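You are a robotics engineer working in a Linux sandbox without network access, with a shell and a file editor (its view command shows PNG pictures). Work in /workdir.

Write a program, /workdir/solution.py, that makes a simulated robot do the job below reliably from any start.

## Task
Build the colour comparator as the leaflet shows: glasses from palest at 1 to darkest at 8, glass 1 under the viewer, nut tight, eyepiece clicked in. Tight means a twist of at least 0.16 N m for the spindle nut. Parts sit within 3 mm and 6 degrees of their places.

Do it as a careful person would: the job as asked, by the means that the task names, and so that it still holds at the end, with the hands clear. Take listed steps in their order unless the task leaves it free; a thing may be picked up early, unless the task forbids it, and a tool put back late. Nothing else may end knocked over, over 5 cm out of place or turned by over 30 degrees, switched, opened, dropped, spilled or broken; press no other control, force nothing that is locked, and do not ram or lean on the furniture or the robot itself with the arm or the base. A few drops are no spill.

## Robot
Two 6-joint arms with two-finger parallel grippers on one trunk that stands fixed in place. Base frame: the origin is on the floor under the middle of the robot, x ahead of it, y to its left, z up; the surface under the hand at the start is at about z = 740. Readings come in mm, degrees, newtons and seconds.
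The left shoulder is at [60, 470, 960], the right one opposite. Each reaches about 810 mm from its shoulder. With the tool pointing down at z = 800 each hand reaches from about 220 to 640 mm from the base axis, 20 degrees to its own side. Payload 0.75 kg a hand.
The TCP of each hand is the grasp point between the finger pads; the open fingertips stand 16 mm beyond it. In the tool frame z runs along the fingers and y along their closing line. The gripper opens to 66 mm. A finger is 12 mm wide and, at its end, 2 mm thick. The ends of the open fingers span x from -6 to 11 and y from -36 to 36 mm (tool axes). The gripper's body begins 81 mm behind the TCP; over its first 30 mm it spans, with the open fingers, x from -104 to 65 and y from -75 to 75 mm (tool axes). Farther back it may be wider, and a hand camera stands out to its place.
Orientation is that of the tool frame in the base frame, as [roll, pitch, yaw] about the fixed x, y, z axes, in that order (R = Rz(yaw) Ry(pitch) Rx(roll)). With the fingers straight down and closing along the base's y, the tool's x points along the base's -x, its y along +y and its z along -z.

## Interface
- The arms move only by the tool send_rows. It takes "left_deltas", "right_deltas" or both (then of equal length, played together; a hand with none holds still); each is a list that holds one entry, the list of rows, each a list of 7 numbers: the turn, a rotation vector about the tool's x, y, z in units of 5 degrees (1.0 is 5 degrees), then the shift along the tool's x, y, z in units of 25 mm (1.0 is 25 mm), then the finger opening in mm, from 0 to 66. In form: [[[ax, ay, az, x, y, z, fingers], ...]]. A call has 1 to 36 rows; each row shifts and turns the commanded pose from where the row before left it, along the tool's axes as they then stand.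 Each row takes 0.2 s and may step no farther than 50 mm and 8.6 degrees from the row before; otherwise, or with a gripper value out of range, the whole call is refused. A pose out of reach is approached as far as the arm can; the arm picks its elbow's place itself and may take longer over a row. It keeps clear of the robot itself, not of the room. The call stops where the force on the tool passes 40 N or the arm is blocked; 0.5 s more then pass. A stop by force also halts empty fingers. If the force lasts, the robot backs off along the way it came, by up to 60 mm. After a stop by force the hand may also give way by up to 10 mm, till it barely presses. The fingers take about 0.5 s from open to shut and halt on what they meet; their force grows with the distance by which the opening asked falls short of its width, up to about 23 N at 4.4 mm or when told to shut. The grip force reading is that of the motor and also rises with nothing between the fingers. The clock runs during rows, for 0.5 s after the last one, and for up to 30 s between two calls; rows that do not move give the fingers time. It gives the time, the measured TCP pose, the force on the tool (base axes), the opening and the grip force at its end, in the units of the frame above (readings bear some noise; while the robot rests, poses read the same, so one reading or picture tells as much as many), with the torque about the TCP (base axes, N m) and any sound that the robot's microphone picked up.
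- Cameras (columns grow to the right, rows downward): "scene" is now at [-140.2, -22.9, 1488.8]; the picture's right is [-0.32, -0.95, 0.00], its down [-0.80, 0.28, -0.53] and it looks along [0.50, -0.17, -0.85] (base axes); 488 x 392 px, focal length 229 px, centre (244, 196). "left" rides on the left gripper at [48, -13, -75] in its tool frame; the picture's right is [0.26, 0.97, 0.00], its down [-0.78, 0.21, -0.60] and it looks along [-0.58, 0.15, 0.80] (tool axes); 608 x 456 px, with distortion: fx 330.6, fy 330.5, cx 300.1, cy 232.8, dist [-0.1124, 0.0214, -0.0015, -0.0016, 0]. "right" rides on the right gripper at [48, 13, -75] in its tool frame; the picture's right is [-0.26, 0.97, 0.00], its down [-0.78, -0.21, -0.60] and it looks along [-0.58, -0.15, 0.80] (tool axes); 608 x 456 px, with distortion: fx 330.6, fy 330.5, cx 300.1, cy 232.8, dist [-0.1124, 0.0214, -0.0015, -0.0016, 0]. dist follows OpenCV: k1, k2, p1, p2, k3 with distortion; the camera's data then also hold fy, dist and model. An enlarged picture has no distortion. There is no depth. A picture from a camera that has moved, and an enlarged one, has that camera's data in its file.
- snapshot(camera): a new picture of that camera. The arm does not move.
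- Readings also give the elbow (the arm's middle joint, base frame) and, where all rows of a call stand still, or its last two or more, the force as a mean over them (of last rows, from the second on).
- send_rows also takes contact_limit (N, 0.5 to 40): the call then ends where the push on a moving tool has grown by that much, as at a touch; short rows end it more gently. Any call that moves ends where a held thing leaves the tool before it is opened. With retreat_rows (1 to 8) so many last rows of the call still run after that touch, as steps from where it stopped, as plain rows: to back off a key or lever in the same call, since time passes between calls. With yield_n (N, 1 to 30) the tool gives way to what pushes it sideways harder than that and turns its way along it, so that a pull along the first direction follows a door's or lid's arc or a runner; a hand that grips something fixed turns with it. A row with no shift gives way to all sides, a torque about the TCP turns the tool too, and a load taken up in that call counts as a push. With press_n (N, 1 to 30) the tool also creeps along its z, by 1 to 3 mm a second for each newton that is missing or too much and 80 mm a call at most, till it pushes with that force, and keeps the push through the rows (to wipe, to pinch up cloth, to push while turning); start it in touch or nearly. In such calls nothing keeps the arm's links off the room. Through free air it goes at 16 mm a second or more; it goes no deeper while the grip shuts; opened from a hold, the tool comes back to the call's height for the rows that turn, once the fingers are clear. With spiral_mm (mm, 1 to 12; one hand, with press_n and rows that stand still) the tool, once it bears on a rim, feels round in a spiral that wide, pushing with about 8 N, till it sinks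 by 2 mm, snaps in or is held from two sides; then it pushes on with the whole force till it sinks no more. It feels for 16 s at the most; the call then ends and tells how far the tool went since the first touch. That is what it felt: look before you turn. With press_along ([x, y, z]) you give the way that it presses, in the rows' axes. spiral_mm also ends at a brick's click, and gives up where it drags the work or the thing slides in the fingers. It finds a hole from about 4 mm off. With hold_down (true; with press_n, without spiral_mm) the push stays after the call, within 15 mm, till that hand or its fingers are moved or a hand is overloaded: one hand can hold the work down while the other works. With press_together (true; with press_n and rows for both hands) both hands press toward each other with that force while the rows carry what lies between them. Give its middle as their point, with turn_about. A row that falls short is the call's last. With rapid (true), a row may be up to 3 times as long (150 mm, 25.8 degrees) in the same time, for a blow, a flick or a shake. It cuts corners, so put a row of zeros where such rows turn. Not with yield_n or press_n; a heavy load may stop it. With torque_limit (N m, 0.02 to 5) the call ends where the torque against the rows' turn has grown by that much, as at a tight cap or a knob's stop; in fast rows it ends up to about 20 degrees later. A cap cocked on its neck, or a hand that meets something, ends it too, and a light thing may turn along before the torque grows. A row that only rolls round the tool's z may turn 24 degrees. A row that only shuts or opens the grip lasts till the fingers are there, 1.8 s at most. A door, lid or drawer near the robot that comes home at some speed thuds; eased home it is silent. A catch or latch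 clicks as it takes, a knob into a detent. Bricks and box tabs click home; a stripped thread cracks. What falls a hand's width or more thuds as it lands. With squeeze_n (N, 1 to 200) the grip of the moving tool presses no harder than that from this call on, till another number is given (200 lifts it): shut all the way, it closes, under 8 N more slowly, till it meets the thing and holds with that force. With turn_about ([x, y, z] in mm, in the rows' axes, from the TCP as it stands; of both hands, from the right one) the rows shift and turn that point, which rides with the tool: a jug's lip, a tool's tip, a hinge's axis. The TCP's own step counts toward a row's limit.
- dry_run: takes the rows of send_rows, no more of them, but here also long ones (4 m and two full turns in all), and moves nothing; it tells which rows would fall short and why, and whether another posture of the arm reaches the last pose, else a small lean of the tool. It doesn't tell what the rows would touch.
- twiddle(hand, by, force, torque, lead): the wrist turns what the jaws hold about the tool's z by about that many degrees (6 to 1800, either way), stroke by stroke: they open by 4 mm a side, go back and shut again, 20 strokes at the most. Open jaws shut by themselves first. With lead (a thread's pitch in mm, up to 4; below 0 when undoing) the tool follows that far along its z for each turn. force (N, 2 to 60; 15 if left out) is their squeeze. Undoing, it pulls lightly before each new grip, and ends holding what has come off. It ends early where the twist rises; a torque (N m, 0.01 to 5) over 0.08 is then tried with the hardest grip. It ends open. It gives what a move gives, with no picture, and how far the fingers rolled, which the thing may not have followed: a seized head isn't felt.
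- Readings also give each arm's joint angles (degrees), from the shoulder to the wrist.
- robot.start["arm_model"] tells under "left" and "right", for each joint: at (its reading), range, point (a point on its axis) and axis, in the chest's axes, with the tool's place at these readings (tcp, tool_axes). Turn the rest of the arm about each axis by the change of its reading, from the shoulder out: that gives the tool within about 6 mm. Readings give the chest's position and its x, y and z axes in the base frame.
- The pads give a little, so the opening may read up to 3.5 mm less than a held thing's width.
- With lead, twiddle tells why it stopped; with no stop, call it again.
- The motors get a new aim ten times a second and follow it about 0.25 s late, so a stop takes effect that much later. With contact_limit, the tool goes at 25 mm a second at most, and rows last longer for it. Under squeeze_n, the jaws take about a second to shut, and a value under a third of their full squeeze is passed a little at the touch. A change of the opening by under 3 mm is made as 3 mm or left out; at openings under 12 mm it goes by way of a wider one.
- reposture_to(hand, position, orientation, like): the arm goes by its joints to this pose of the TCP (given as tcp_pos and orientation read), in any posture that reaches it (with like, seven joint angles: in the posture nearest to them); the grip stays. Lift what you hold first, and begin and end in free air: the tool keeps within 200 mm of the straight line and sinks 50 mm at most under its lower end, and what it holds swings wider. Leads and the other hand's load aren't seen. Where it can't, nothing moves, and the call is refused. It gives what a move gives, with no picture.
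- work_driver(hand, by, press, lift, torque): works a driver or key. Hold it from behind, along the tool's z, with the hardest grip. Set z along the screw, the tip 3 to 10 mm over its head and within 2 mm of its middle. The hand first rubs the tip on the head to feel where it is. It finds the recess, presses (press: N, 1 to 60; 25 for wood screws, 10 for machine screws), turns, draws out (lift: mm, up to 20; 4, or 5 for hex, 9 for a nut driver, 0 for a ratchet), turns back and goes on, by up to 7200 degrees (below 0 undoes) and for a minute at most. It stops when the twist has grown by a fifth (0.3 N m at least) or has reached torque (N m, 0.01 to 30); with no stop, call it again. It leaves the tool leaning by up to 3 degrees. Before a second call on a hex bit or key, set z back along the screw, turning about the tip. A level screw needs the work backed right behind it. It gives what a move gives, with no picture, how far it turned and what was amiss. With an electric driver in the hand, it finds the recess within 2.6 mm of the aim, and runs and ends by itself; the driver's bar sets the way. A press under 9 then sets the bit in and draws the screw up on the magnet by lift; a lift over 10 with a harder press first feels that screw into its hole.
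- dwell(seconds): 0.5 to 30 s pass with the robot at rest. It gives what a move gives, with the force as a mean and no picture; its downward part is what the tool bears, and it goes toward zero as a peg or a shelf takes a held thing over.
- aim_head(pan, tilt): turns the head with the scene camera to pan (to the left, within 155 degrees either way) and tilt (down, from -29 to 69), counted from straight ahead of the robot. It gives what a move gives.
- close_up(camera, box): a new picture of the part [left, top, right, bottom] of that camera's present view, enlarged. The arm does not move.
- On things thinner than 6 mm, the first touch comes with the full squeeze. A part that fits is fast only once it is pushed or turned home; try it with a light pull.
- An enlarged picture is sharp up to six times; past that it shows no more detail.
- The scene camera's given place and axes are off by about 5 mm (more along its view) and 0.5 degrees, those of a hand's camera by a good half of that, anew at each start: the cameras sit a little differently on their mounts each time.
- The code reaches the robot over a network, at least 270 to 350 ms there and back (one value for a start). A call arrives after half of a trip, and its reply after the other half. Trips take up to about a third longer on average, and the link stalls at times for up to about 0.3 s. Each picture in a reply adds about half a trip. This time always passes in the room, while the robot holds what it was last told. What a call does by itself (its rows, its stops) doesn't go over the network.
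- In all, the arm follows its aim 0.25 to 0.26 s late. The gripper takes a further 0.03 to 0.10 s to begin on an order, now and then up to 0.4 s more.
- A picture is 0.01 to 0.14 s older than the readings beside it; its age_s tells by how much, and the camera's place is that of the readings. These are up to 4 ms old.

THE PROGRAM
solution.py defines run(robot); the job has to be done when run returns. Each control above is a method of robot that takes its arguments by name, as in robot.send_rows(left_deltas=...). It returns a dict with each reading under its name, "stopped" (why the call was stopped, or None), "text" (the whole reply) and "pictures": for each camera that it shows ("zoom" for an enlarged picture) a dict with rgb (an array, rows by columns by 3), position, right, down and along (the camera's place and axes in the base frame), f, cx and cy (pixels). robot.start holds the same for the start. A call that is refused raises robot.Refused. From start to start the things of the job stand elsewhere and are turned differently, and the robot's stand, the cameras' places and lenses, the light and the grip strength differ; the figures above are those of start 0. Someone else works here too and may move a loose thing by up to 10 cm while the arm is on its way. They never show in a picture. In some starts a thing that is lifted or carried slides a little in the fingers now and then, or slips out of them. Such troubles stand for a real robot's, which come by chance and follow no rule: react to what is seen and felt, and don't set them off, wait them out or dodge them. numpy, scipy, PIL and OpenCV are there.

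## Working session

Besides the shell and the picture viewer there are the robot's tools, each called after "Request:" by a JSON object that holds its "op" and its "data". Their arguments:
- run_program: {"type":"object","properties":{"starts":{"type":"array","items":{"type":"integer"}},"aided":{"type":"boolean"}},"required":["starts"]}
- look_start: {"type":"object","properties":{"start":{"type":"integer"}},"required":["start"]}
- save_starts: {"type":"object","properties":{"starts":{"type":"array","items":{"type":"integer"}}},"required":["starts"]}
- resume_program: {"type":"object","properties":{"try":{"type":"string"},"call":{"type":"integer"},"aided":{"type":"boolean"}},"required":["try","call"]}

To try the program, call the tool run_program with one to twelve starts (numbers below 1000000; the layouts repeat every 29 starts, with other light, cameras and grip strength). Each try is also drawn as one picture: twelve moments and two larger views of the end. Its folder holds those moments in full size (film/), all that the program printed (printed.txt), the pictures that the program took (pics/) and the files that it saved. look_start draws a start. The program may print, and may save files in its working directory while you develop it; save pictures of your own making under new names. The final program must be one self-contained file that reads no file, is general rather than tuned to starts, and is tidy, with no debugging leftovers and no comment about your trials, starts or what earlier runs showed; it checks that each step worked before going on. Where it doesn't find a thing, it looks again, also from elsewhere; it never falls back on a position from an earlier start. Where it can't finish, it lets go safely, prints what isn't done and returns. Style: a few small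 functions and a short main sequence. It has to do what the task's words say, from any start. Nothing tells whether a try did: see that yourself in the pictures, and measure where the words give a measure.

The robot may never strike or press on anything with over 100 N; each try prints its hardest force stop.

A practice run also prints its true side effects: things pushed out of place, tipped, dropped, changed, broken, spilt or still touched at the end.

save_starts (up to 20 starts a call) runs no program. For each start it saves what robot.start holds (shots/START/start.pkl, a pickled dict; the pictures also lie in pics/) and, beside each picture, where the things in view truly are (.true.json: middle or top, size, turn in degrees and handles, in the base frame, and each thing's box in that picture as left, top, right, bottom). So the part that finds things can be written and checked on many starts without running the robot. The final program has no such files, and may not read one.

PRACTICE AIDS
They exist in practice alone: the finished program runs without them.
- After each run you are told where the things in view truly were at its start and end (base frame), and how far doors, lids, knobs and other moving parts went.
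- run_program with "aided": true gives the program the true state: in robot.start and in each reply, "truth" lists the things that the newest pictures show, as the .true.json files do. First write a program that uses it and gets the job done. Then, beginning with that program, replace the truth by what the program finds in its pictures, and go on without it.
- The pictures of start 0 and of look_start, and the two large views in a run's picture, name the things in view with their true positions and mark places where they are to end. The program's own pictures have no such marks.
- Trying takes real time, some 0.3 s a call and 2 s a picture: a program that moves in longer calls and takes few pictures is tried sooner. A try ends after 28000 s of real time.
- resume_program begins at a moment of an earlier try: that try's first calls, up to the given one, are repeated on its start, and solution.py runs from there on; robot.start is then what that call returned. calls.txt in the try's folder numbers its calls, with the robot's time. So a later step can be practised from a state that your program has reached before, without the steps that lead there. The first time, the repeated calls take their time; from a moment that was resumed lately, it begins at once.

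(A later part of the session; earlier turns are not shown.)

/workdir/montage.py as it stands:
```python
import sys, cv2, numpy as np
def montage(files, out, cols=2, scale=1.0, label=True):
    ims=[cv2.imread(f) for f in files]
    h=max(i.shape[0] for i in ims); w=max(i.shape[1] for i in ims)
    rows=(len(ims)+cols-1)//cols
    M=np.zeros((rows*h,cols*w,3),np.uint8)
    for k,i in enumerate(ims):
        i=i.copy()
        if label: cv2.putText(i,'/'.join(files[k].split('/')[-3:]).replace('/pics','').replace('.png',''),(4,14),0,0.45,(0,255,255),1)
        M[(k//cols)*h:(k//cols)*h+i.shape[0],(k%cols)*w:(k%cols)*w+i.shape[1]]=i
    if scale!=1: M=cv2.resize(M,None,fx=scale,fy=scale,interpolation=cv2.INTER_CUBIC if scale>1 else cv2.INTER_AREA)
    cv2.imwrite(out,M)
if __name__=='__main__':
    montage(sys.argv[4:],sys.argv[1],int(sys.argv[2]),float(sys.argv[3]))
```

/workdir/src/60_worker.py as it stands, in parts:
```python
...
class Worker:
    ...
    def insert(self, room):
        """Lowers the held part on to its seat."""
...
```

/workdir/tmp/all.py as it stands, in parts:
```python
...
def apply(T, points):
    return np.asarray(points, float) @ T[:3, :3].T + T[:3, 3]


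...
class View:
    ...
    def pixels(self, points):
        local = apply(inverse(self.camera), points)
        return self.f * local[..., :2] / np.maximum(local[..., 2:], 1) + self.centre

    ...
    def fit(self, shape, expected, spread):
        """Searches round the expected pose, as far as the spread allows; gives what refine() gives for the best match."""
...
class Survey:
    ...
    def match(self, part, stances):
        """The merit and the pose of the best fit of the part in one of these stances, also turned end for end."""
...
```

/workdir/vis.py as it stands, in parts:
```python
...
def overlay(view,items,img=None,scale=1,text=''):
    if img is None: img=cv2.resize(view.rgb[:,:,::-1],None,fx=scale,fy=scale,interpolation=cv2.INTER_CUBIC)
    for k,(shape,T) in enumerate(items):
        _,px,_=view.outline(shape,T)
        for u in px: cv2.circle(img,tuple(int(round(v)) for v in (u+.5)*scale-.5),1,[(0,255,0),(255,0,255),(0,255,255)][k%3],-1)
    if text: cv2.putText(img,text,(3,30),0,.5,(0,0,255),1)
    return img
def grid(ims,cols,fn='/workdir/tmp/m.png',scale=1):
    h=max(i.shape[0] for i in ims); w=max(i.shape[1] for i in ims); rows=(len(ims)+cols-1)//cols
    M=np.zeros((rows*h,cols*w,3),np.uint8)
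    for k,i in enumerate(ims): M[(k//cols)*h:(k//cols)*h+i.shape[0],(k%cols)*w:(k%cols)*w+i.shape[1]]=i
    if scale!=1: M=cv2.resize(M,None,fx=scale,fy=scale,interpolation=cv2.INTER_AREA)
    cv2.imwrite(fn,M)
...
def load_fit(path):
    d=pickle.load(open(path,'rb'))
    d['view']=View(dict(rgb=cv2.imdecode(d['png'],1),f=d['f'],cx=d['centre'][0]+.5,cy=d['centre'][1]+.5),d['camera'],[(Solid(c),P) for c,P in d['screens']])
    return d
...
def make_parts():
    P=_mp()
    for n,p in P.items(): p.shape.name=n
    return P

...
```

View /workdir/tmp/m.png

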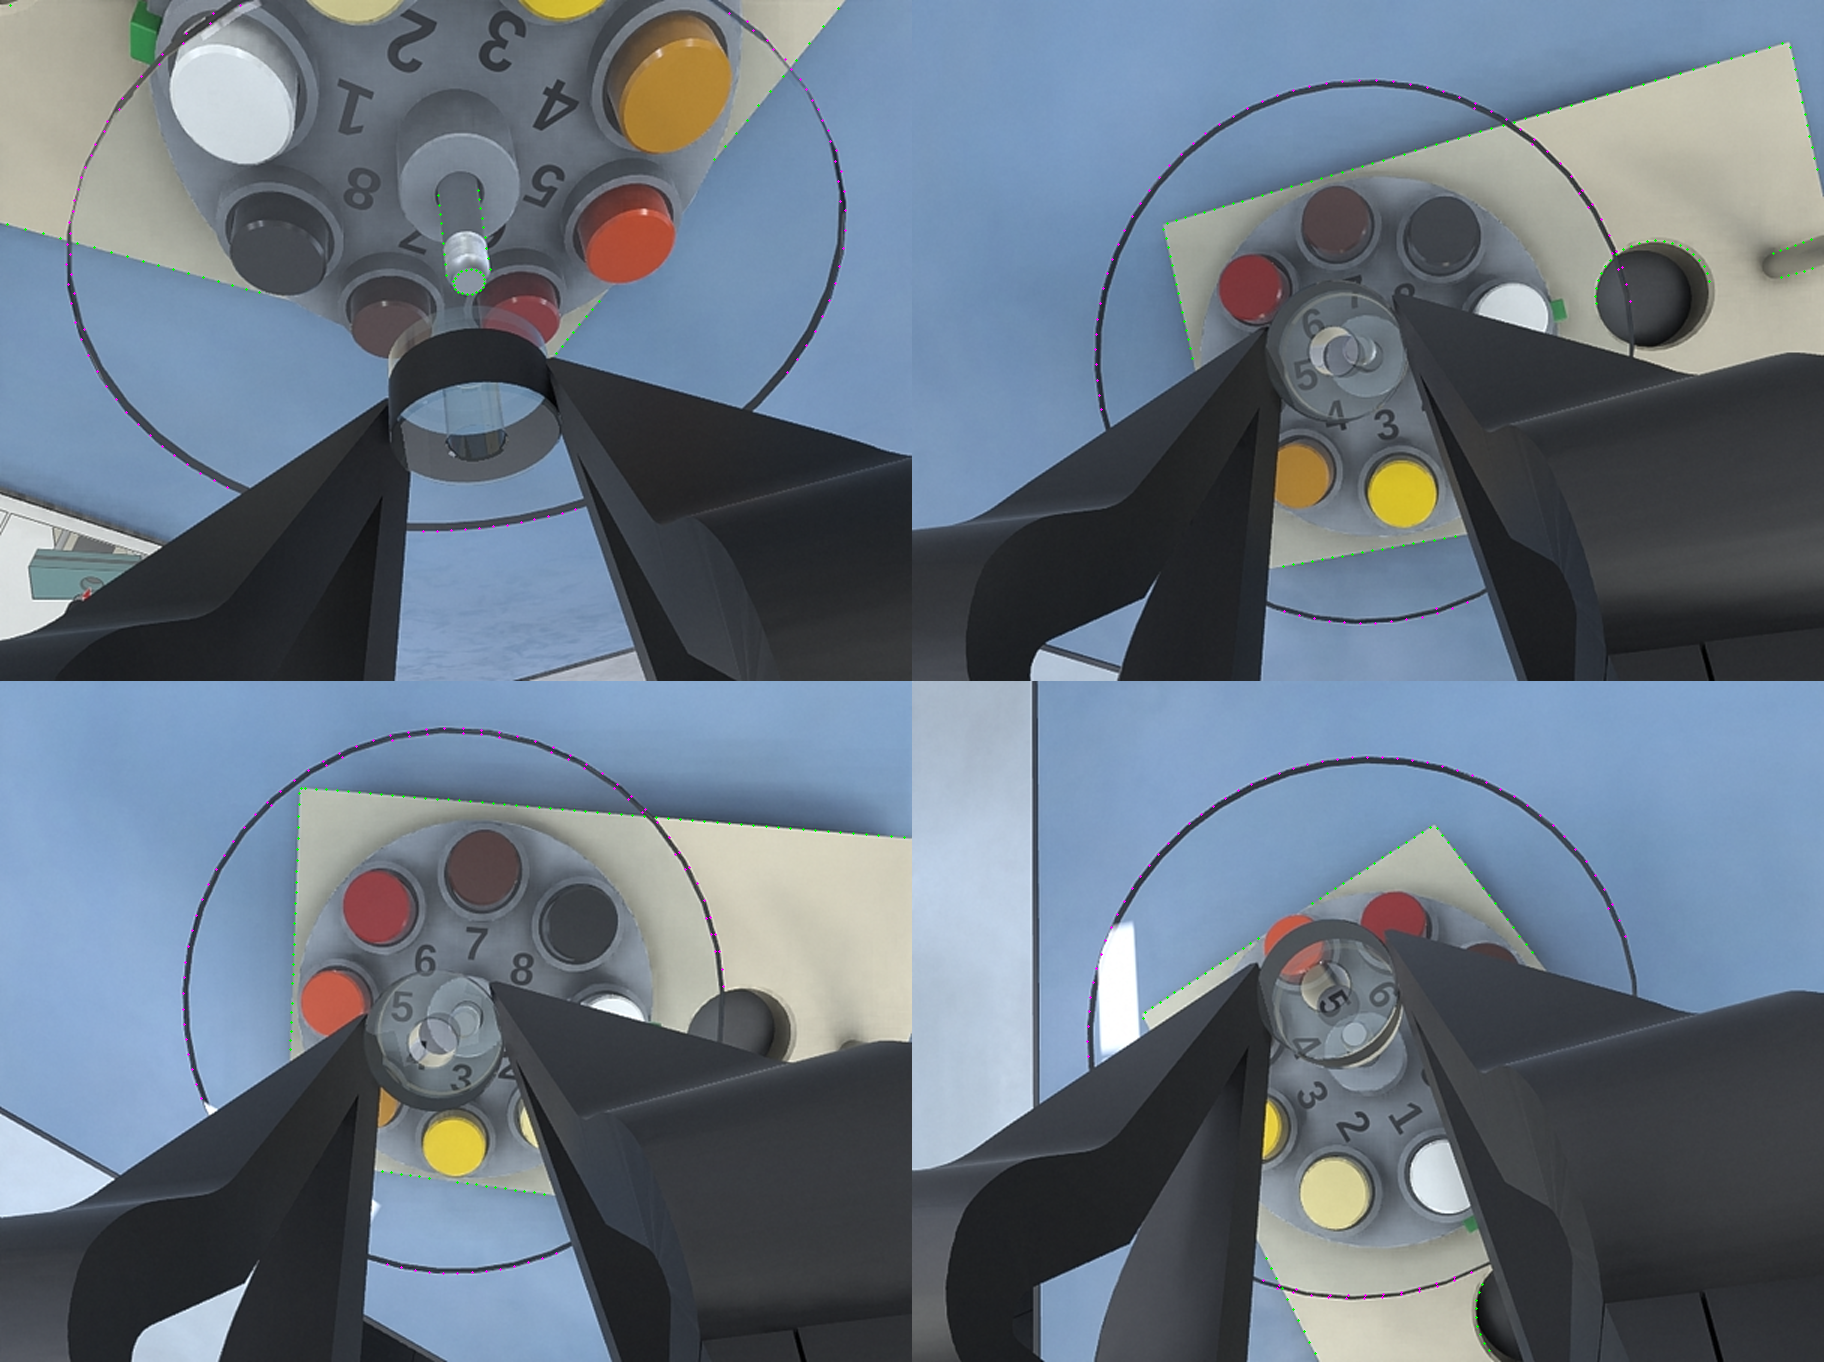

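```bash
cd /workdir && cat > tmp/a.py <<'EOF'
import re,glob,collections
import numpy as np
S=collections.defaultdict(list)
for f in sorted(glob.glob('runs/03[45]_start*/out.txt')):
    step=None; seq=[]; lean=None
    for l in open(f):
        m=re.match(r'STEP (\S+)',l)
        if m: step=m[1]
        m=re.match(r'  route (\S+) (\S+) \((-?\d+)',l)
        if m: lean=int(m[3])
        m=re.match(r'\s+lower (\S+) \[([^\]]*)\] \[([^\]]*)\]',l)
        if m: seq.append((float(m[1]),np.array(m[2].split(),float),np.array(m[3].split(),float)))
        elif seq:
            if step.startswith('mount') and any(h in(2.5,-1.5) for h,_,_ in seq) and seq[0][0] in (12,8): S[step[6:]].append((f.split('/')[1],lean,seq,l.strip()[:40]))
            seq=[]
for n in ('wheel','cover','viewer','shield','cell','nut'):
    print(n)
    for r,lean,seq,nx in S[n]:
        k=next((i for i,s in enumerate(seq) if s[0]<=3),0)
        print('  ',r[2:],lean,' '.join('%g:%.1f(%.0f)'%(h,g[2]+h,F[2]) for h,g,F in seq[k:]),'|',nx[:22] if not nx.startswith('fit') else '')
EOF
python - < tmp/a.py | cut -c1-210
```

```text
wheel
   4_start1 12 2.5:1.3(-1) 0.5:-0.7(-0) 3:3.5(1) 0.5:0.5(-1) -1.5:-2.3(-2) 3:1.6(1) 0.5:0.2(4) -1.5:0.2(3) | 
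   4_start2 -36 2.5:5.2(3) 0.5:2.9(4) 3:4.9(3) 0.5:-3.5(1) 3:6.1(7) 0.5:0.2(5) -1.5:0.1(7) | 
   4_start3 12 2.5:2.4(3) 0.5:0.1(2) 3:2.3(1) 0.5:0.9(3) -1.5:-1.0(3) 3:3.0(4) 0.5:1.7(5) -1.5:1.5(9) | 
   5_start11 12 2.5:2.1(1) 0.5:0.6(1) 3:2.6(2) 0.5:0.7(1) -1.5:-1.3(2) 3:3.3(4) 0.5:0.4(2) -1.5:0.3(5) | 
   5_start12 -36 2.5:1.8(1) 0.5:0.5(2) 3:4.1(3) 0.5:1.8(5) -1.5:0.8(1) 3:4.4(4) 0.5:1.9(5) -1.5:0.9(6) | 
   5_start13 -24 2.5:2.9(3) 0.5:1.9(2) 3:4.0(4) 0.5:-1.9(2) 3:4.7(5) 0.5:3.1(8) -1.5:0.8(9) | 
   5_start14 -36 2.5:1.5(1) 0.5:-2.2(-0) 0.5:-0.2(2) -1.5:-0.6(5) 3:1.2(4) 0.5:0.3(5) -1.5:0.3(6) | 
   5_start15 0 2.5:3.6(1) 0.5:0.6(4) 3:3.4(3) 0.5:0.9(2) -1.5:-1.3(3) 3:3.1(4) 0.5:1.7(4) -1.5:0.8(7) | 
   5_start4 24 2.5:4.2(3) 0.5:1.6(3) 3:4.7(3) 0.5:4.2(3) -1.5:-1.7(4) 3:3.3(5) 0.5:1.4(6) -1.5:1.1(6) | 
   5_start5 -48 0.5:1.1(3) 3:3.9(4) 0.5:3.6(6) -1.5:3.3(8) 3:2.1(3) 0.5:2.0(6) -1.5:1.9(8) -1.5:1.3(8) | 
   5_start6 24 2.5:2.6(-0) 0.5:2.2(2) 3:3.7(2) 0.5:2.5(3) -1.5:2.4(9) 3:2.1(3) 0.5:0.7(4) -1.5:0.6(5) | 
   5_start7 24 0.5:-2.6(-0) 0.5:1.1(2) -1.5:-1.2(1) 3:1.0(1) -1.5:0.8(7) | 
   5_start8 0 2.5:5.3(2) 0.5:-0.6(0) 3:4.3(6) 0.5:2.4(2) -1.5:2.2(5) 3:3.9(9) 0.5:1.1(9) -1.5:-0.5(9) | 
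   5_start9 -36 2.5:0.8(1) 3:4.8(4) 0.5:4.3(6) -1.5:3.9(8) -1.5:3.8(12) -1.5:2.4(12) | TROUBLE the wheel does
   5_start9 12 2.5:5.1(5) 0.5:1.9(3) 3:3.4(3) 0.5:-1.3(2) 3:4.3(4) 0.5:1.9(4) -1.5:1.3(4) | 
cover
   4_start1 0 2.5:0.0(1) 3:-0.6(1) -1.5:-1.7(2) 3:-1.0(9) | 
   4_start2 0 2.5:-0.1(-0) 3:2.5(0) 0.5:2.5(2) -1.5:2.4(4) 3:3.1(4) 0.5:0.8(5) -1.5:-0.4(6) | 
   5_start11 -36 2.5:0.2(1) 3:4.2(4) 0.5:1.6(4) -1.5:1.4(5) 3:5.4(5) 0.5:1.4(3) -1.5:0.6(4) | 
   5_start12 -24 2.5:4.6(4) 0.5:-2.1(0) 0.5:0.1(1) -1.5:-4.0(3) 3:-0.4(6) -1.5:-1.7(10) | 
   5_start13 0 2.5:4.1(2) 0.5:-1.5(-2) 3:3.1(2) 0.5:2.4(3) -1.5:-0.1(2) 3:5.2(3) 0.5:1.3(4) -1.5:0.1(4) | 
   5_start14 12 2.5:0.7(1) 3:3.9(3) 0.5:0.5(0) -1.5:-1.3(2) 3:3.3(2) 0.5:2.8(5) -1.5:-0.1(3) | 
   5_start15 24 2.5:-0.7(6) 3:4.8(3) 0.5:4.4(9) -1.5:4.0(5) -1.5:3.3(5) | [516] send_rows STOPPE
   5_start15 -36 2.5:2.7(2) 0.5:-0.0(1) 3:3.1(1) 0.5:2.0(3) -1.5:1.9(4) -1.5:1.4(3) 3:11.7(16) 0.5:11.3(20) -1.5:10.9(24) -1.5:10.1(23) | [574] send_rows STOPPE
   5_start15 -24 2.5:3.8(3) 0.5:-0.5(1) 3:3.6(1) 0.5:3.5(4) -1.5:3.4(6) -1.5:3.0(8) -1.5:1.1(10) 3:11.5(18) | [658] send_rows STOPPE
   5_start15 -48 2.5:2.9(4) 0.5:-0.0(4) 3:2.2(3) 0.5:3.4(4) -1.5:2.9(6) -1.5:2.1(9) -1.5:-0.2(4) | 
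   5_start4 -12 2.5:2.7(3) 0.5:-0.9(2) 3:2.4(0) 0.5:0.2(3) -1.5:-0.1(4) 3:4.5(4) 0.5:0.4(4) -1.5:-1.1(6) | 
   5_start6 -24 2.5:2.9(1) 0.5:1.4(1) 3:4.7(3) 0.5:0.9(2) -1.5:-1.2(1) 3:4.2(6) 0.5:2.5(4) -1.5:0.6(5) | 
   5_start7 -24 2.5:3.4(3) 0.5:-0.6(1) 3:4.7(3) 0.5:3.9(4) -1.5:3.2(7) 3:6.2(3) 0.5:3.8(5) -1.5:2.2(6) -1.5:0.2(8) | 
   5_start9 -24 2.5:0.4(0) 3:4.4(2) 0.5:3.2(3) -1.5:0.2(3) 3:5.7(4) 0.5:1.7(4) -1.5:-0.9(3) | 
viewer
   4_start1 24 2.5:3.4(0) 0.5:1.1(3) 3:2.7(3) 0.5:2.0(4) -1.5:0.8(8) 3:0.4(0) -1.5:-0.4(8) | 
   4_start2 0 2.5:2.5(0) 0.5:0.7(1) 3:1.9(-0) 0.5:0.9(1) -1.5:-0.3(3) 3:3.2(4) 0.5:2.2(3) -1.5:2.1(13) -1.5:2.2(5) -1.5:2.1(12) | TROUBLE the viewer doe
   4_start2 -12 2.5:2.5(3) 0.5:-0.6(-1) 3:1.6(-1) 0.5:0.6(2) -1.5:-1.0(2) 0.5:3.0(8) -1.5:2.7(9) -1.5:2.5(8) -1.5:2.5(10) | TROUBLE the viewer doe
   5_start11 -48 2.5:4.2(2) 0.5:-0.8(2) 3:2.5(2) 0.5:1.1(2) -1.5:-0.3(1) 3:2.0(2) 0.5:1.8(1) -1.5:-0.1(2) | 
   5_start13 -12 2.5:2.0(2) 0.5:-1.4(-1) 3:3.2(0) 0.5:1.1(1) -1.5:0.8(0) 3:3.4(0) 0.5:2.1(1) -1.5:1.0(1) | 
   5_start15 -36 2.5:4.0(2) 0.5:-1.0(-1) 3:4.3(2) 0.5:0.9(-0) -1.5:0.4(2) 3:3.4(6) 0.5:3.1(2) -1.5:-0.4(3) | 
   5_start4 -12 2.5:2.4(-1) 0.5:2.2(1) 3:5.0(2) 0.5:2.6(4) -1.5:0.5(1) 3:1.5(0) 0.5:0.7(4) -1.5:-0.3(3) | 
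   5_start6 0 2.5:3.0(2) 0.5:1.9(2) 3:2.9(1) 0.5:2.2(4) -1.5:-3.2(1) -1.5:-0.4(5) | 
   5_start7 0 2.5:2.8(-1) 0.5:-0.6(-3) 3:3.8(-1) 0.5:2.6(1) -1.5:-0.1(0) 3:3.6(3) 0.5:2.9(2) -1.5:1.4(4) | 
   5_start9 24 2.5:4.5(3) 0.5:-0.1(1) 3:2.3(-0) 0.5:1.8(1) -1.5:0.4(4) 3:3.0(-2) 0.5:2.8(2) -1.5:0.3(3) | 
shield
   4_start1 24 0.5:-1.0(2) 3:4.7(4) 0.5:2.3(4) -1.5:0.0(5) 3:3.6(4) 0.5:1.4(4) -1.5:0.1(5) | 
   4_start2 0 2.5:3.2(4) 0.5:1.6(5) 3:0.5(2) -1.5:-0.9(4) 3:2.8(4) 0.5:1.0(4) -1.5:0.2(10) | 
   5_start11 24 2.5:1.6(1) 0.5:-1.4(2) 3:4.3(4) 0.5:1.0(2) -1.5:-0.7(2) 3:3.6(4) 0.5:0.3(4) -1.5:0.0(5) | 
   5_start13 12 2.5:1.2(0) 0.5:0.8(1) 3:1.1(-3) -1.5:0.6(2) 3:4.6(4) 0.5:0.9(4) -1.5:-1.5(4) | 
   5_start15 24 2.5:3.3(1) 0.5:1.6(1) 3:5.4(4) 0.5:-0.6(1) -1.5:-0.9(3) 3:5.2(5) 0.5:0.7(5) -1.5:0.3(6) | 
   5_start4 0 2.5:1.8(-2) 0.5:0.2(-0) 3:2.6(1) 0.5:-0.7(-3) -1.5:-0.5(3) 3:4.1(4) 0.5:0.7(3) -1.5:-1.0(3) | 
   5_start6 0 2.5:2.4(2) 0.5:0.0(3) 3:3.7(2) 0.5:3.1(6) -1.5:-1.3(4) 3:3.9(3) 0.5:0.1(4) -1.5:0.0(7) | 
   5_start7 0 2.5:0.7(-1) 3:4.3(2) 0.5:2.3(3) -1.5:-3.1(-1) 3:4.9(4) 0.5:0.2(3) -1.5:-0.1(6) | 
   5_start9 12 2.5:2.2(-1) 0.5:-1.2(-2) 3:4.6(1) 0.5:-0.2(-3) -1.5:0.1(2) 3:4.0(4) 0.5:0.0(2) -1.5:-0.7(5) | 
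cell
   4_start1 0 2.5:2.0(2) 0.5:-1.1(1) 3:3.2(2) 0.5:0.6(2) -1.5:-0.6(2) 3:3.7(1) 0.5:-0.0(2) -1.5:-0.1(2) | 
   4_start2 0 2.5:1.6(2) 0.5:-0.3(2) 3:5.1(6) 0.5:0.7(2) -1.5:-1.6(3) 3:3.0(2) 0.5:-0.2(5) -1.5:-0.2(6) | 
   5_start11 0 0.5:0.7(3) 3:5.2(5) 0.5:3.4(6) -1.5:-3.7(1) 0.5:-0.5(2) -1.5:-0.4(7) | 
   5_start13 -24 2.5:2.7(2) 0.5:0.6(2) 3:5.0(4) 0.5:-0.3(1) -1.5:-0.8(3) 3:4.7(2) 0.5:2.5(1) -1.5:0.4(2) | 
   5_start15 24 2.5:2.4(2) 0.5:2.5(2) 3:5.0(3) 0.5:4.5(4) -1.5:4.1(7) 0.5:0.3(7) -1.5:0.3(5) | 
   5_start4 -24 2.5:1.6(0) 0.5:1.4(3) 3:4.0(2) 0.5:0.8(2) -1.5:-2.1(0) 0.5:2.0(2) -1.5:-0.7(3) | 
   5_start6 0 2.5:1.6(3) 0.5:0.2(2) 3:4.0(4) 0.5:3.7(9) -1.5:-4.0(2) 0.5:-0.2(4) -1.5:-0.2(6) | 
   5_start7 0 2.5:1.1(-0) 3:4.5(2) 0.5:0.9(2) -1.5:-0.0(3) 3:4.8(3) 0.5:2.3(3) -1.5:-0.0(5) | 
   5_start9 24 2.5:4.5(0) 0.5:1.8(2) 3:4.9(2) 0.5:1.5(3) -1.5:-1.3(4) 3:3.6(2) 0.5:1.2(3) -1.5:-0.2(3) | 
nut
   4_start1 0 2.5:1.2(-1) 0.5:-0.2(1) -1.5:-1.4(-0) | 
   4_start2 0 2.5:3.0(2) 0.5:0.1(1) -1.5:-1.6(1) | 
   5_start11 0 2.5:3.3(1) 0.5:1.7(1) 0.5:-1.3(-1) | 
   5_start12 0 2.5:0.5(0) 0.5:-1.5(2) | 
   5_start13 0 2.5:2.2(0) 0.5:1.1(1) 0.5:0.3(-0) -1.5:-0.6(0) | 
   5_start14 0 2.5:2.9(0) 0.5:2.2(4) 0.5:1.9(4) -1.5:-2.8(-1) | 
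   5_start15 0 2.5:1.7(1) 0.5:1.0(0) 0.5:0.4(1) -1.5:-0.2(2) | 
   5_start4 0 2.5:4.2(2) 0.5:-0.5(-1) -1.5:-1.2(0) | 
   5_start6 0 0.5:-0.6(1) -1.5:-0.6(4) | 
   5_start7 0 2.5:3.7(2) 0.5:2.8(4) 3:1.0(1) -1.5:-0.5(1) | 
   5_start9 0 2.5:3.1(3) 0.5:1.9(2) 0.5:0.8(0) -1.5:-1.4(2) | 
```

```bash
cd /workdir && cat > tmp/a.py <<'EOF'
import re,glob,collections
import numpy as np
S=collections.defaultdict(list)
for f in sorted(glob.glob('runs/03[45]_start*/out.txt')):
    step=None; seq=[]; lean=None; fits=[]
    for l in open(f):
        m=re.match(r'STEP (\S+)',l)
        if m: step=m[1]
        m=re.match(r'  route (\S+) (\S+) \((-?\d+)',l)
        if m: lean=int(m[3])
        m=re.match(r'\s+lower (\S+) \[([^\]]*)\] \[([^\]]*)\]',l)
        if m: seq.append((float(m[1]),np.array(m[2].split(),float),np.array(m[3].split(),float)))
        elif seq:
            if step.startswith('mount') and any(h in(2.5,-1.5) for h,_,_ in seq) and seq[0][0] in (12,8): S[step[6:]].append((f.split('/')[1],lean,seq,fits[-3:]))
            seq=[]; fits=[]
        m=re.match(r'  fit(\d+) (\S+)\s+share (\S+) n (\d+)',l)
        if m: fits.append('%s %s %s n%s'%m.groups())
for n in ('wheel','cover','nut','viewer'):
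    print(n)
    for r,lean,seq,fits in S[n]:
        print('  ',r[2:],lean,'end',np.mean([g[:2] for h,g,F in seq[-2:]],0).round(1),seq[-1][1][3:].round(1),fits)
EOF
python - < tmp/a.py | cut -c1-210
```

```text
wheel
   4_start1 12 end [ 0.  -1.2] [0.3 0.2 0.2] ['021 wheel 0.92 n363', '022 base 0.87 n46']
   4_start2 -36 end [ 0. -0.] [0.1 0.2 0.1] ['030 wheel 0.93 n367', '031 base 1.00 n13']
   4_start3 12 end [ 0.1 -0.7] [0.2 0.  0. ] ['026 wheel 0.94 n358', '027 base 1.00 n12']
   5_start11 12 end [ 0.5 -0.2] [-0.   0.  -0.1] ['020 base 0.91 n133', '021 wheel 0.97 n336']
   5_start12 -36 end [ 0.1 -0.8] [ 0.1 -0.1  0.2] ['020 base 0.95 n172', '021 wheel 0.91 n385']
   5_start13 -24 end [-0.2  0.1] [ 0.2 -0.1  0.2] ['037 base 0.87 n262', '038 wheel 0.96 n380']
   5_start14 -36 end [-0.2  0.1] [-0.3  0.3  0.4] ['025 base 0.85 n169', '026 wheel 0.91 n358']
   5_start15 0 end [ 0.7 -0.1] [-0.2  0.1 -0.1] ['024 base 0.83 n156', '025 wheel 0.96 n363']
   5_start4 24 end [-0.  -0.5] [ 0.  -0.3  0.2] ['021 base 0.93 n126', '022 wheel 0.87 n337']
   5_start5 -48 end [ 0.4 -0.6] [-0.2 -0.4  0.1] ['021 base 0.74 n188', '022 wheel 0.93 n338']
   5_start6 24 end [-0.  -0.2] [ 0.3 -0.1  0.2] ['025 base 0.86 n133', '026 wheel 0.84 n376']
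   5_start7 24 end [0.  0.1] [ 0.6  0.3 -0.1] ['021 base 0.74 n184', '022 wheel 0.91 n390']
   5_start8 0 end [-0.4 -0.5] [0.1 0.6 0.5] ['023 base 0.95 n127', '024 wheel 0.97 n380']
   5_start9 -36 end [-0.8 -1.1] [ 0.9 -2.4  0.4] ['034 base 1.00 n20', '035 wheel 0.91 n366']
   5_start9 12 end [-0.  -1.2] [ 0.4 -0.   0.2] ['038 base 0.98 n136', '039 wheel 0.94 n355']
cover
   4_start1 0 end [-0.4  0.1] [-0.7  0.3  0.1] ['082 cover 0.94 n131', '083 base 1.00 n19']
   4_start2 0 end [0.4 0.1] [-0.2  0.2  0.3] ['086 cover 0.97 n119', '087 base 0.81 n32']
   5_start11 -36 end [-1.5  2.3] [-0.5 -0.8 -0.6] ['082 base 0.90 n117', '083 cover 0.84 n124']
   5_start12 -24 end [-1.   0.9] [-0.5  0.1 -0.2] ['076 base 0.94 n81', '077 cover 0.80 n130']
   5_start13 0 end [0.6 0.6] [-0.1  0.1  0.3] ['094 base 0.70 n111', '095 cover 0.95 n123']
   5_start14 12 end [0.1 0.9] [-0.4  0.1  0. ] ['092 base 0.88 n73', '093 cover 0.92 n111']
   5_start15 24 end [-0.1  1.3] [ 0.3 -0.1 -0. ] ['084 base 0.99 n128', '085 cover 0.89 n135']
   5_start15 -36 end [3.6 0.3] [1.  2.2 0.9] ['089 base 0.94 n70', '090 cover 0.77 n121', '091 cover 0.82 n105']
   5_start15 -24 end [ 1.6 -0.3] [ 0.3  0.1 -0.3] ['107 base 0.85 n122', '108 cover 0.91 n129']
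   5_start15 -48 end [0.3 0.2] [-0.   0.2  0.2] ['112 base 0.99 n85', '113 cover 0.93 n123']
   5_start4 -12 end [-0.1  0.4] [0.2 0.  0.3] ['087 base 0.90 n190', '088 cover 0.94 n112']
   5_start6 -24 end [ 1.5 -0.3] [0.5 0.4 0.1] ['080 base 0.96 n124', '081 cover 0.83 n132']
   5_start7 -24 end [0.3 2.3] [-0.7 -1.1  0.2] ['083 base 0.80 n129', '084 cover 0.78 n138', '085 cover 0.90 n135']
   5_start9 -24 end [-0.5  1.3] [-0.6 -0.5  0.1] ['096 base 0.99 n108', '097 cover 0.82 n130']
nut
   4_start1 0 end [-0.3  0. ] [-0.4 -0.   0. ] ['087 nut 0.99 n77', '088 base 0.97 n102']
   4_start2 0 end [0.4 0.1] [-0.7 -0.3  0. ] ['091 nut 0.92 n76', '092 base 0.94 n84']
   5_start11 0 end [0.  0.1] [ 0.   0.4 -0.2] ['089 nut 0.92 n78', '090 base 1.00 n28']
   5_start12 0 end [-0.1 -0.4] [-0.4 -0.2 -0.2] ['081 nut 0.90 n82', '082 base 0.87 n161']
   5_start13 0 end [ 0.7 -0.2] [-0.1 -0.1 -0.1] ['101 nut 0.93 n80', '102 base 0.73 n173']
   5_start14 0 end [-0.2  0. ] [0.3 0.5 0.2] ['098 nut 0.83 n75', '099 base 0.96 n77']
   5_start15 0 end [ 0.6 -0.4] [-0.3 -0.   0. ] ['119 nut 0.95 n78', '120 base 0.94 n97']
   5_start4 0 end [ 0.1 -0.3] [-0.7 -0.2  0. ] ['093 base 0.89 n119', '094 nut 0.96 n76', '095 base 0.95 n101']
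   5_start6 0 end [-0.4 -0.5] [-0.4  0.3  0. ] ['085 nut 0.91 n77', '086 base 0.81 n153']
   5_start7 0 end [0.7 0.2] [-0.2  0.2 -0. ] ['089 nut 0.93 n85', '090 base 0.79 n150']
   5_start9 0 end [-1.2 -0.7] [-0.1  0.2  0.3] ['101 nut 0.96 n79', '102 base 0.89 n155']
viewer
   4_start1 24 end [-0.8 -0.9] [0.4 0.2 0.4] ['108 viewer 0.70 n175', '109 viewer 0.69 n175', '110 base 1.00 n15']
   4_start2 0 end [0.8 0.4] [-0.4  0.4  0.4] ['110 viewer 0.80 n150', '111 base 1.00 n21']
   4_start2 -12 end [0.6 0.5] [-0.8 -0.6  0.2] ['115 viewer 0.78 n147', '116 viewer 0.83 n147', '117 base 1.00 n21']
   5_start11 -48 end [-0.9  0.7] [ 0.  -0.2 -0.2] ['109 base 0.96 n84', '110 viewer 0.66 n166', '111 viewer 0.84 n167']
   5_start13 -12 end [0.8 0.4] [-0.7 -0.2  0.3] ['123 base 0.94 n87', '124 viewer 0.73 n145', '125 viewer 0.75 n146']
   5_start15 -36 end [0.5 0.1] [0.1 0.5 0.3] ['142 base 0.67 n138', '143 viewer 0.88 n166']
   5_start4 -12 end [-0.2  0.7] [-0.4  0.1  0. ] ['114 base 0.90 n96', '115 viewer 0.81 n146']
   5_start6 0 end [ 0.  -1.5] [-0.8  0.2  0. ] ['105 base 0.96 n133', '106 viewer 0.68 n157', '107 viewer 0.71 n158']
   5_start7 0 end [0.9 1. ] [-0.7  0.8  0.2] ['110 base 0.93 n137', '111 viewer 0.72 n145', '112 viewer 0.72 n145']
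   5_start9 24 end [ 1.5 -0.3] [0.5 1.2 0.4] ['122 base 1.00 n44', '123 viewer 0.72 n163', '124 viewer 0.72 n163']
```

```bash
cd /workdir && cat > tmp/a.py <<'EOF'
import sys; sys.path.insert(0,'/workdir')
from vis import *
P=make_parts(); sh=P['cover'].shape
ims=[]
for r,k in (('15',91),('15',108),('7',85),('11',83),('6',81),('15',85),('13',95),('9',97)):
    B=load_fit('runs/035_start%s/fit%03d.pkl'%(r,k)); v=B['view']
    s=4; im=overlay(v,[(sh,B['T'])],scale=s); c=(v.pixels(apply(B['T'],[0,0,10]))*s).astype(int)
    im=cv2.getRectSubPix(im,(480,480),tuple(c.astype(float))); cv2.putText(im,'%s/%d'%(r,k),(5,20),0,.7,(0,0,255),2); ims.append(im)
grid(ims,4)
EOF
python - < tmp/a.py
```

```text
(no output)
```

View /workdir/tmp/m.png

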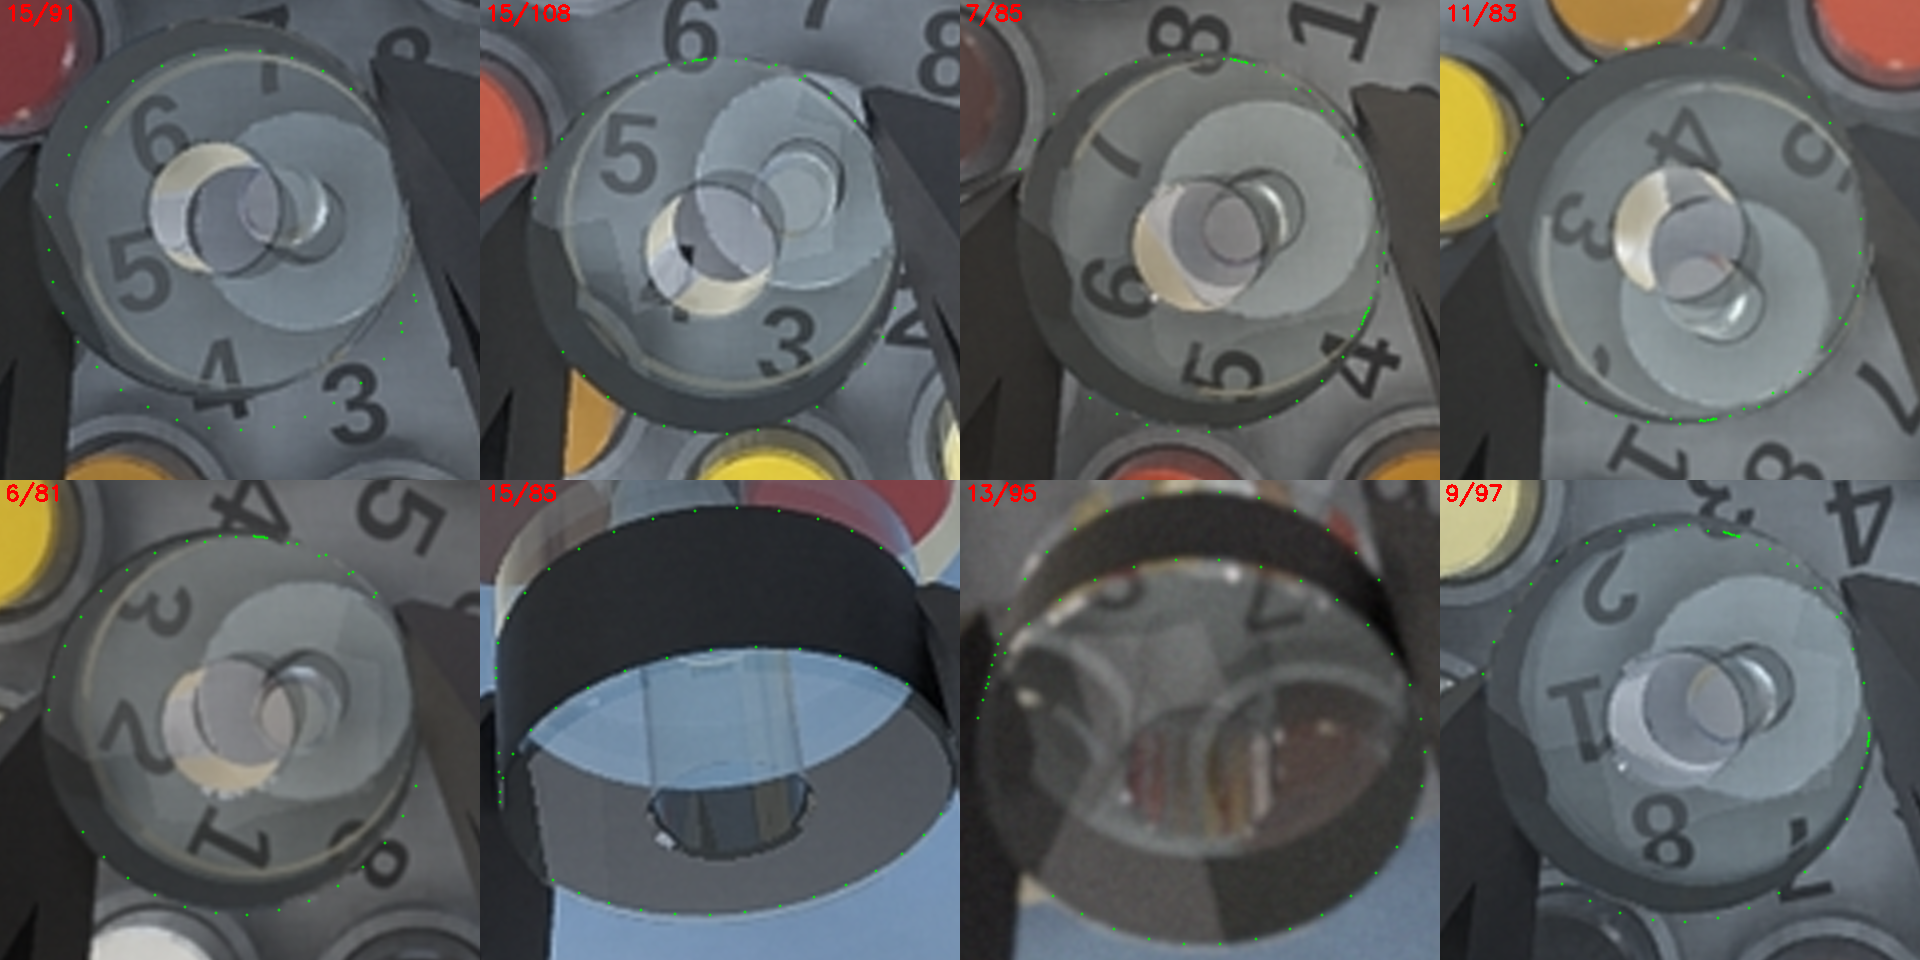

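```bash
cd /workdir && python montage.py tmp/m.png 3 1 runs/035_start9/fit034.jpg runs/035_start9/fit035.jpg runs/035_start9/fit122.jpg runs/035_start14/fit097.jpg runs/035_start14/fit098.jpg runs/035_start12/fit082.jpg; awk '/STEP mount_nut/,0' runs/035_start14/out.txt | grep -v '^       \|find' | cut -c1-170 | head -70
```

```text
STEP mount_nut clock 946.7 call 566 real 1490 cpu 83
  glance [('eyepiece', 0.025)]
  route nut right (0, 0) cost 0.0 + 0.6 None
  fit096 nut      share 0.85 n 93 inn [ 0.3  1.  -2.4 -0.3  0.2  0. ] sd [4.5 4.4 1.9 0.9 0.9 3.1] 0.1s
     lower 27.5 [ 0.25  1.13  1.25  0.76 -0.52  0.02] [1.9 1.8 4. ]
     lower 17.5 [ 0.4  -0.17 -0.06  0.4  -0.31  0.01] [0.4 1.  4. ]
     lower 8 [ 0.26  0.32  0.46  0.4  -0.18 -0.1 ] [ 0.2 -0.2  3.7]
     lower 3 [-0.9  -0.78 -0.65  0.18  0.16  0.19] [-4.6 -3.5  3.8]
     lower 0.3 [-0.59 -0.69 -0.45  0.18  0.16  0.19] [-1.7 -2.6  5. ]
   [578] send_rows STOPPED: stopped in row 6 (right hand): the held thing left the tool; the commanded pose is now the measured one
TROUBLE stopped in row 6 (right hand): the held thing left the tool; the commanded pose is now the measured one
  route nut right (0, 0) cost 1.5 + 2.1 None
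  fit097 nut      share 0.71 n 93 inn [ 3.3  0.5 -5.2 -0.3  0.4 -0. ] sd [4.4 4.2 1.7 0.9 0.9 3.1] 0.1s
     lower 27.5 [ 0.43  0.92  0.96  0.39 -0.54  0.31] [1.5 2.6 4. ]
     lower 17.5 [-0.57  0.03 -1.05  0.1  -0.12  0.19] [-2.  -0.8  5.1]
     lower 8 [ 0.21  0.32  1.19  0.23 -0.27  0.08] [1.2 0.9 3.9]
     lower 3 [ 0.47  0.41 -0.3   0.22 -0.28  0.07] [0.8 1.7 4.4]
     lower 0.3 [ 0.39  0.31  0.11  0.22 -0.28  0.07] [0.9 1.1 4.8]
  fit098 nut      share 0.83 n 75 inn [ 0.8 -0.2 -2.3  0.1 -0.1 -0.4] sd [1.  0.8 1.  1.1 1.2 1.5] 0.2s
  fit099 base     share 0.96 n 77 inn [ 1.5  1.1  3.1  0.3 -0.2  0.1] sd [4.7 4.4 2.8 0.5 0.5 3. ] 0.4s
     lower 12 [ 0.11  0.07  2.    0.66 -0.54 -0.28] [20.7 15.2 -0.6]
     lower 8 [-0.28 -0.12  1.08  0.45 -0.2   0.11] [-13.9  -9.6  -0.7]
     lower 5 [ 0.43  0.38  1.59  0.52 -0.27  0.11] [-2.9 -1.   1.5]
     lower 2.5 [ 0.52 -0.23  0.39  0.38 -0.26 -0.09] [-11.6  -9.3   0.1]
     lower 0.5 [ 0.63 -0.13  1.69  0.38 -0.26 -0.1 ] [3.8 3.3 3.7]
     lower 0.5 [ 1.13  0.07  1.4   0.45 -0.34 -0.1 ] [4.2 2.8 4.5]
     lower -1.5 [-1.46 -0.01 -1.33  0.31  0.51  0.19] [-11.3  -9.1  -0.9]
  fit100 base     share 0.76 n 166 inn [ 0.6  0.4 -0.2 -0.1  0.  -0. ] sd [4.3 4.2 1.4 0.4 0.4 3. ] 0.4s
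  fit101 nut      share 0.57 n 92 inn [ 1.3  2.2 -4.7 -2.2  1.1  0. ] sd [1.5 1.5 3.  2.5 2.5 3. ] 0.5s
  seat nut [-0.47 -2.49 -4.68] tilt 2.4 yaw -160.0
   truth nut [489.0, -146.0, 814.0] yaw -140.0 tilt 178 [806.0, 822.0]
CHECKPOINT mount_nut call 617
STEP tighten clock 1023.4 call 617 real 1603 cpu 91
  glance []
  fit102 base     share 0.85 n 163 inn [ 0.5 -0.9  0.5 -0.1 -0.  -0. ] sd [4.2 4.2 1.2 0.4 0.4 3. ] 0.3s
  fit103 base     share 0.86 n 166 inn [ 0.1  0.2  0.  -0.  -0.  -0. ] sd [4.2 4.2 1.2 0.4 0.4 3. ] 0.3s
     lower 27.5 [-0.15  0.9   3.38  1.02 -1.28 -0.03] [21.1 15.2 -0.7]
     lower 17.5 [ 0.08 -0.88 -1.7  -0.01 -0.39 -0.03] [-18.  -12.8  -0.9]
     lower 8 [ 0.08  0.51  1.34  0.38 -0.52 -0.05] [4.5 3.3 4.3]
     lower 3 [ 0.39 -0.38  1.52  0.09 -0.4   0.24] [-4.1 -2.4  3.3]
     lower 0.3 [-0.2   0.42  0.43  0.22 -0.01  0.04] [-5.2 -4.2  2.5]
TROUBLE the fingers have not shut on the nut
  fit104 base     share 0.85 n 165 inn [ 0.2 -0.3  0.2 -0.1 -0.   0. ] sd [4.2 4.1 1.1 0.4 0.4 3. ] 0.3s
     lower 27.5 [ 1.03  0.26  2.32  0.75 -1.15  0.17] [20.1 14.9  0.1]
     lower 17.5 [ 0.55  0.76  0.33  0.78 -0.76  0.25] [-1.4 -1.4  2.8]
     lower 8 [ 0.36 -0.03 -0.21  0.32 -0.32  0.34] [-14.  -10.8  -0.8]
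     lower 3 [-0.74 -0.81 -1.06 -0.24  0.24 -0.05] [-12.3  -9.9   1.1]
     lower 0.3 [ 0.38 -0.01 -1.85 -0.14  0.23 -0.16] [-3.4 -2.9  2.4]
TROUBLE the fingers have not shut on the nut
  fit105          share 1.00 n 66 inn [1.3 0.3 0.9 0.  0.2 0.1] sd [3.5 3.5 3.5 0.4 0.4 0.4] 0.0s
  fit106 base     share 0.85 n 319 inn [-7.1  2.3 -2.4 -0.9 -1.2  4.2] sd [12.4 10.5  7.4  1.9  2.3  4.3] 1.1s
  fit107 base     share 0.61 n 294 inn [ 2.5 -6.2 -2.3 -0.9 -0.1 -0.7] sd [4.1 6.9 4.  1.2 0.7 0.9] 0.4s
  fit108 base     share 0.85 n 212 inn [ 1.3 -0.5  1.7 -0.5 -0.3 -0.1] sd [2.7 2.6 2.2 0.5 0.5 0.3] 0.3s
  fit109 base     share 0.83 n 326 inn [-0.8 -0.1 -1.1  0.   0.1  0.1] sd [2.3 2.1 3.  0.4 0.4 0.3] 0.4s
  fit110 base     share 0.78 n 302 inn [ 0.1 -0.3 -0.1 -0.   0.1 -0. ] sd [0.7 0.6 0.7 0.2 0.2 0.2] 0.3s
  fit111          share 0.98 n 66 inn [ 3.1 -1.5 -2.4  0.1  0.1 -0.2] sd [3.5 3.5 3.5 0.4 0.4 0.4] 0.0s
  fit112 base     share 0.81 n 306 inn [-1.2 -2.3  0.9 -0.9 -0.5  1.2] sd [ 8.1  9.4 10.   2.4  2.2  3.5] 1.1s
  fit113 base     share 0.88 n 352 inn [ 1.7 -0.1  1.2 -0.4 -0.3  0.1] sd [2.9 2.4 2.9 0.6 0.5 0.6] 0.5s
  fit114 base     share 0.89 n 311 inn [-2.9  1.4 -0.8  0.3  0.5 -0.2] sd [1.8 1.6 1.3 0.4 0.4 0.3] 0.5s
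  fit115 base     share 0.73 n 318 inn [ 0.7 -0.3  0.4  0.1 -0.1  0.2] sd [1.2 1.5 2.  0.3 0.3 0.3] 0.5s
  fit116 base     share 0.82 n 339 inn [-0.2  0.1  0.2  0.   0.1 -0.1] sd [0.6 0.7 0.6 0.2 0.2 0.2] 0.3s
  glance [('eyepiece', 0.036)]
  fit117 base     share 0.88 n 164 inn [ 3.  -1.2  1.5 -0.2 -0.  -0.3] sd [5.6 5.6 3.6 0.5 0.6 3.1] 0.4s
  fit118 base     share 0.87 n 170 inn [ 0.1  0.1  0.  -0.2  0.   0. ] sd [4.7 4.8 1.4 0.4 0.4 3. ] 0.4s
     lower 27.5 [-0.9   0.04  1.95  0.88 -0.86  0.11] [21.6 15.2 -0.7]
     lower 17.5 [ 0.01 -1.26  2.43  0.37 -0.91 -0.2 ] [1.6 1.  4.6]
     lower 8 [-0.36 -0.44 -1.5   0.14 -0.1   0.09] [-18.6 -12.9  -0.7]
     lower 3 [ 0.14 -0.54 -0.59  0.13 -0.2  -0.11] [-7.  -5.1  0.2]
     lower 0.3 [-0.26 -0.84  0.1   0.05  0.01 -0.11] [-4.1 -3.8  3. ]
TROUBLE the fingers have not shut on the nut
```

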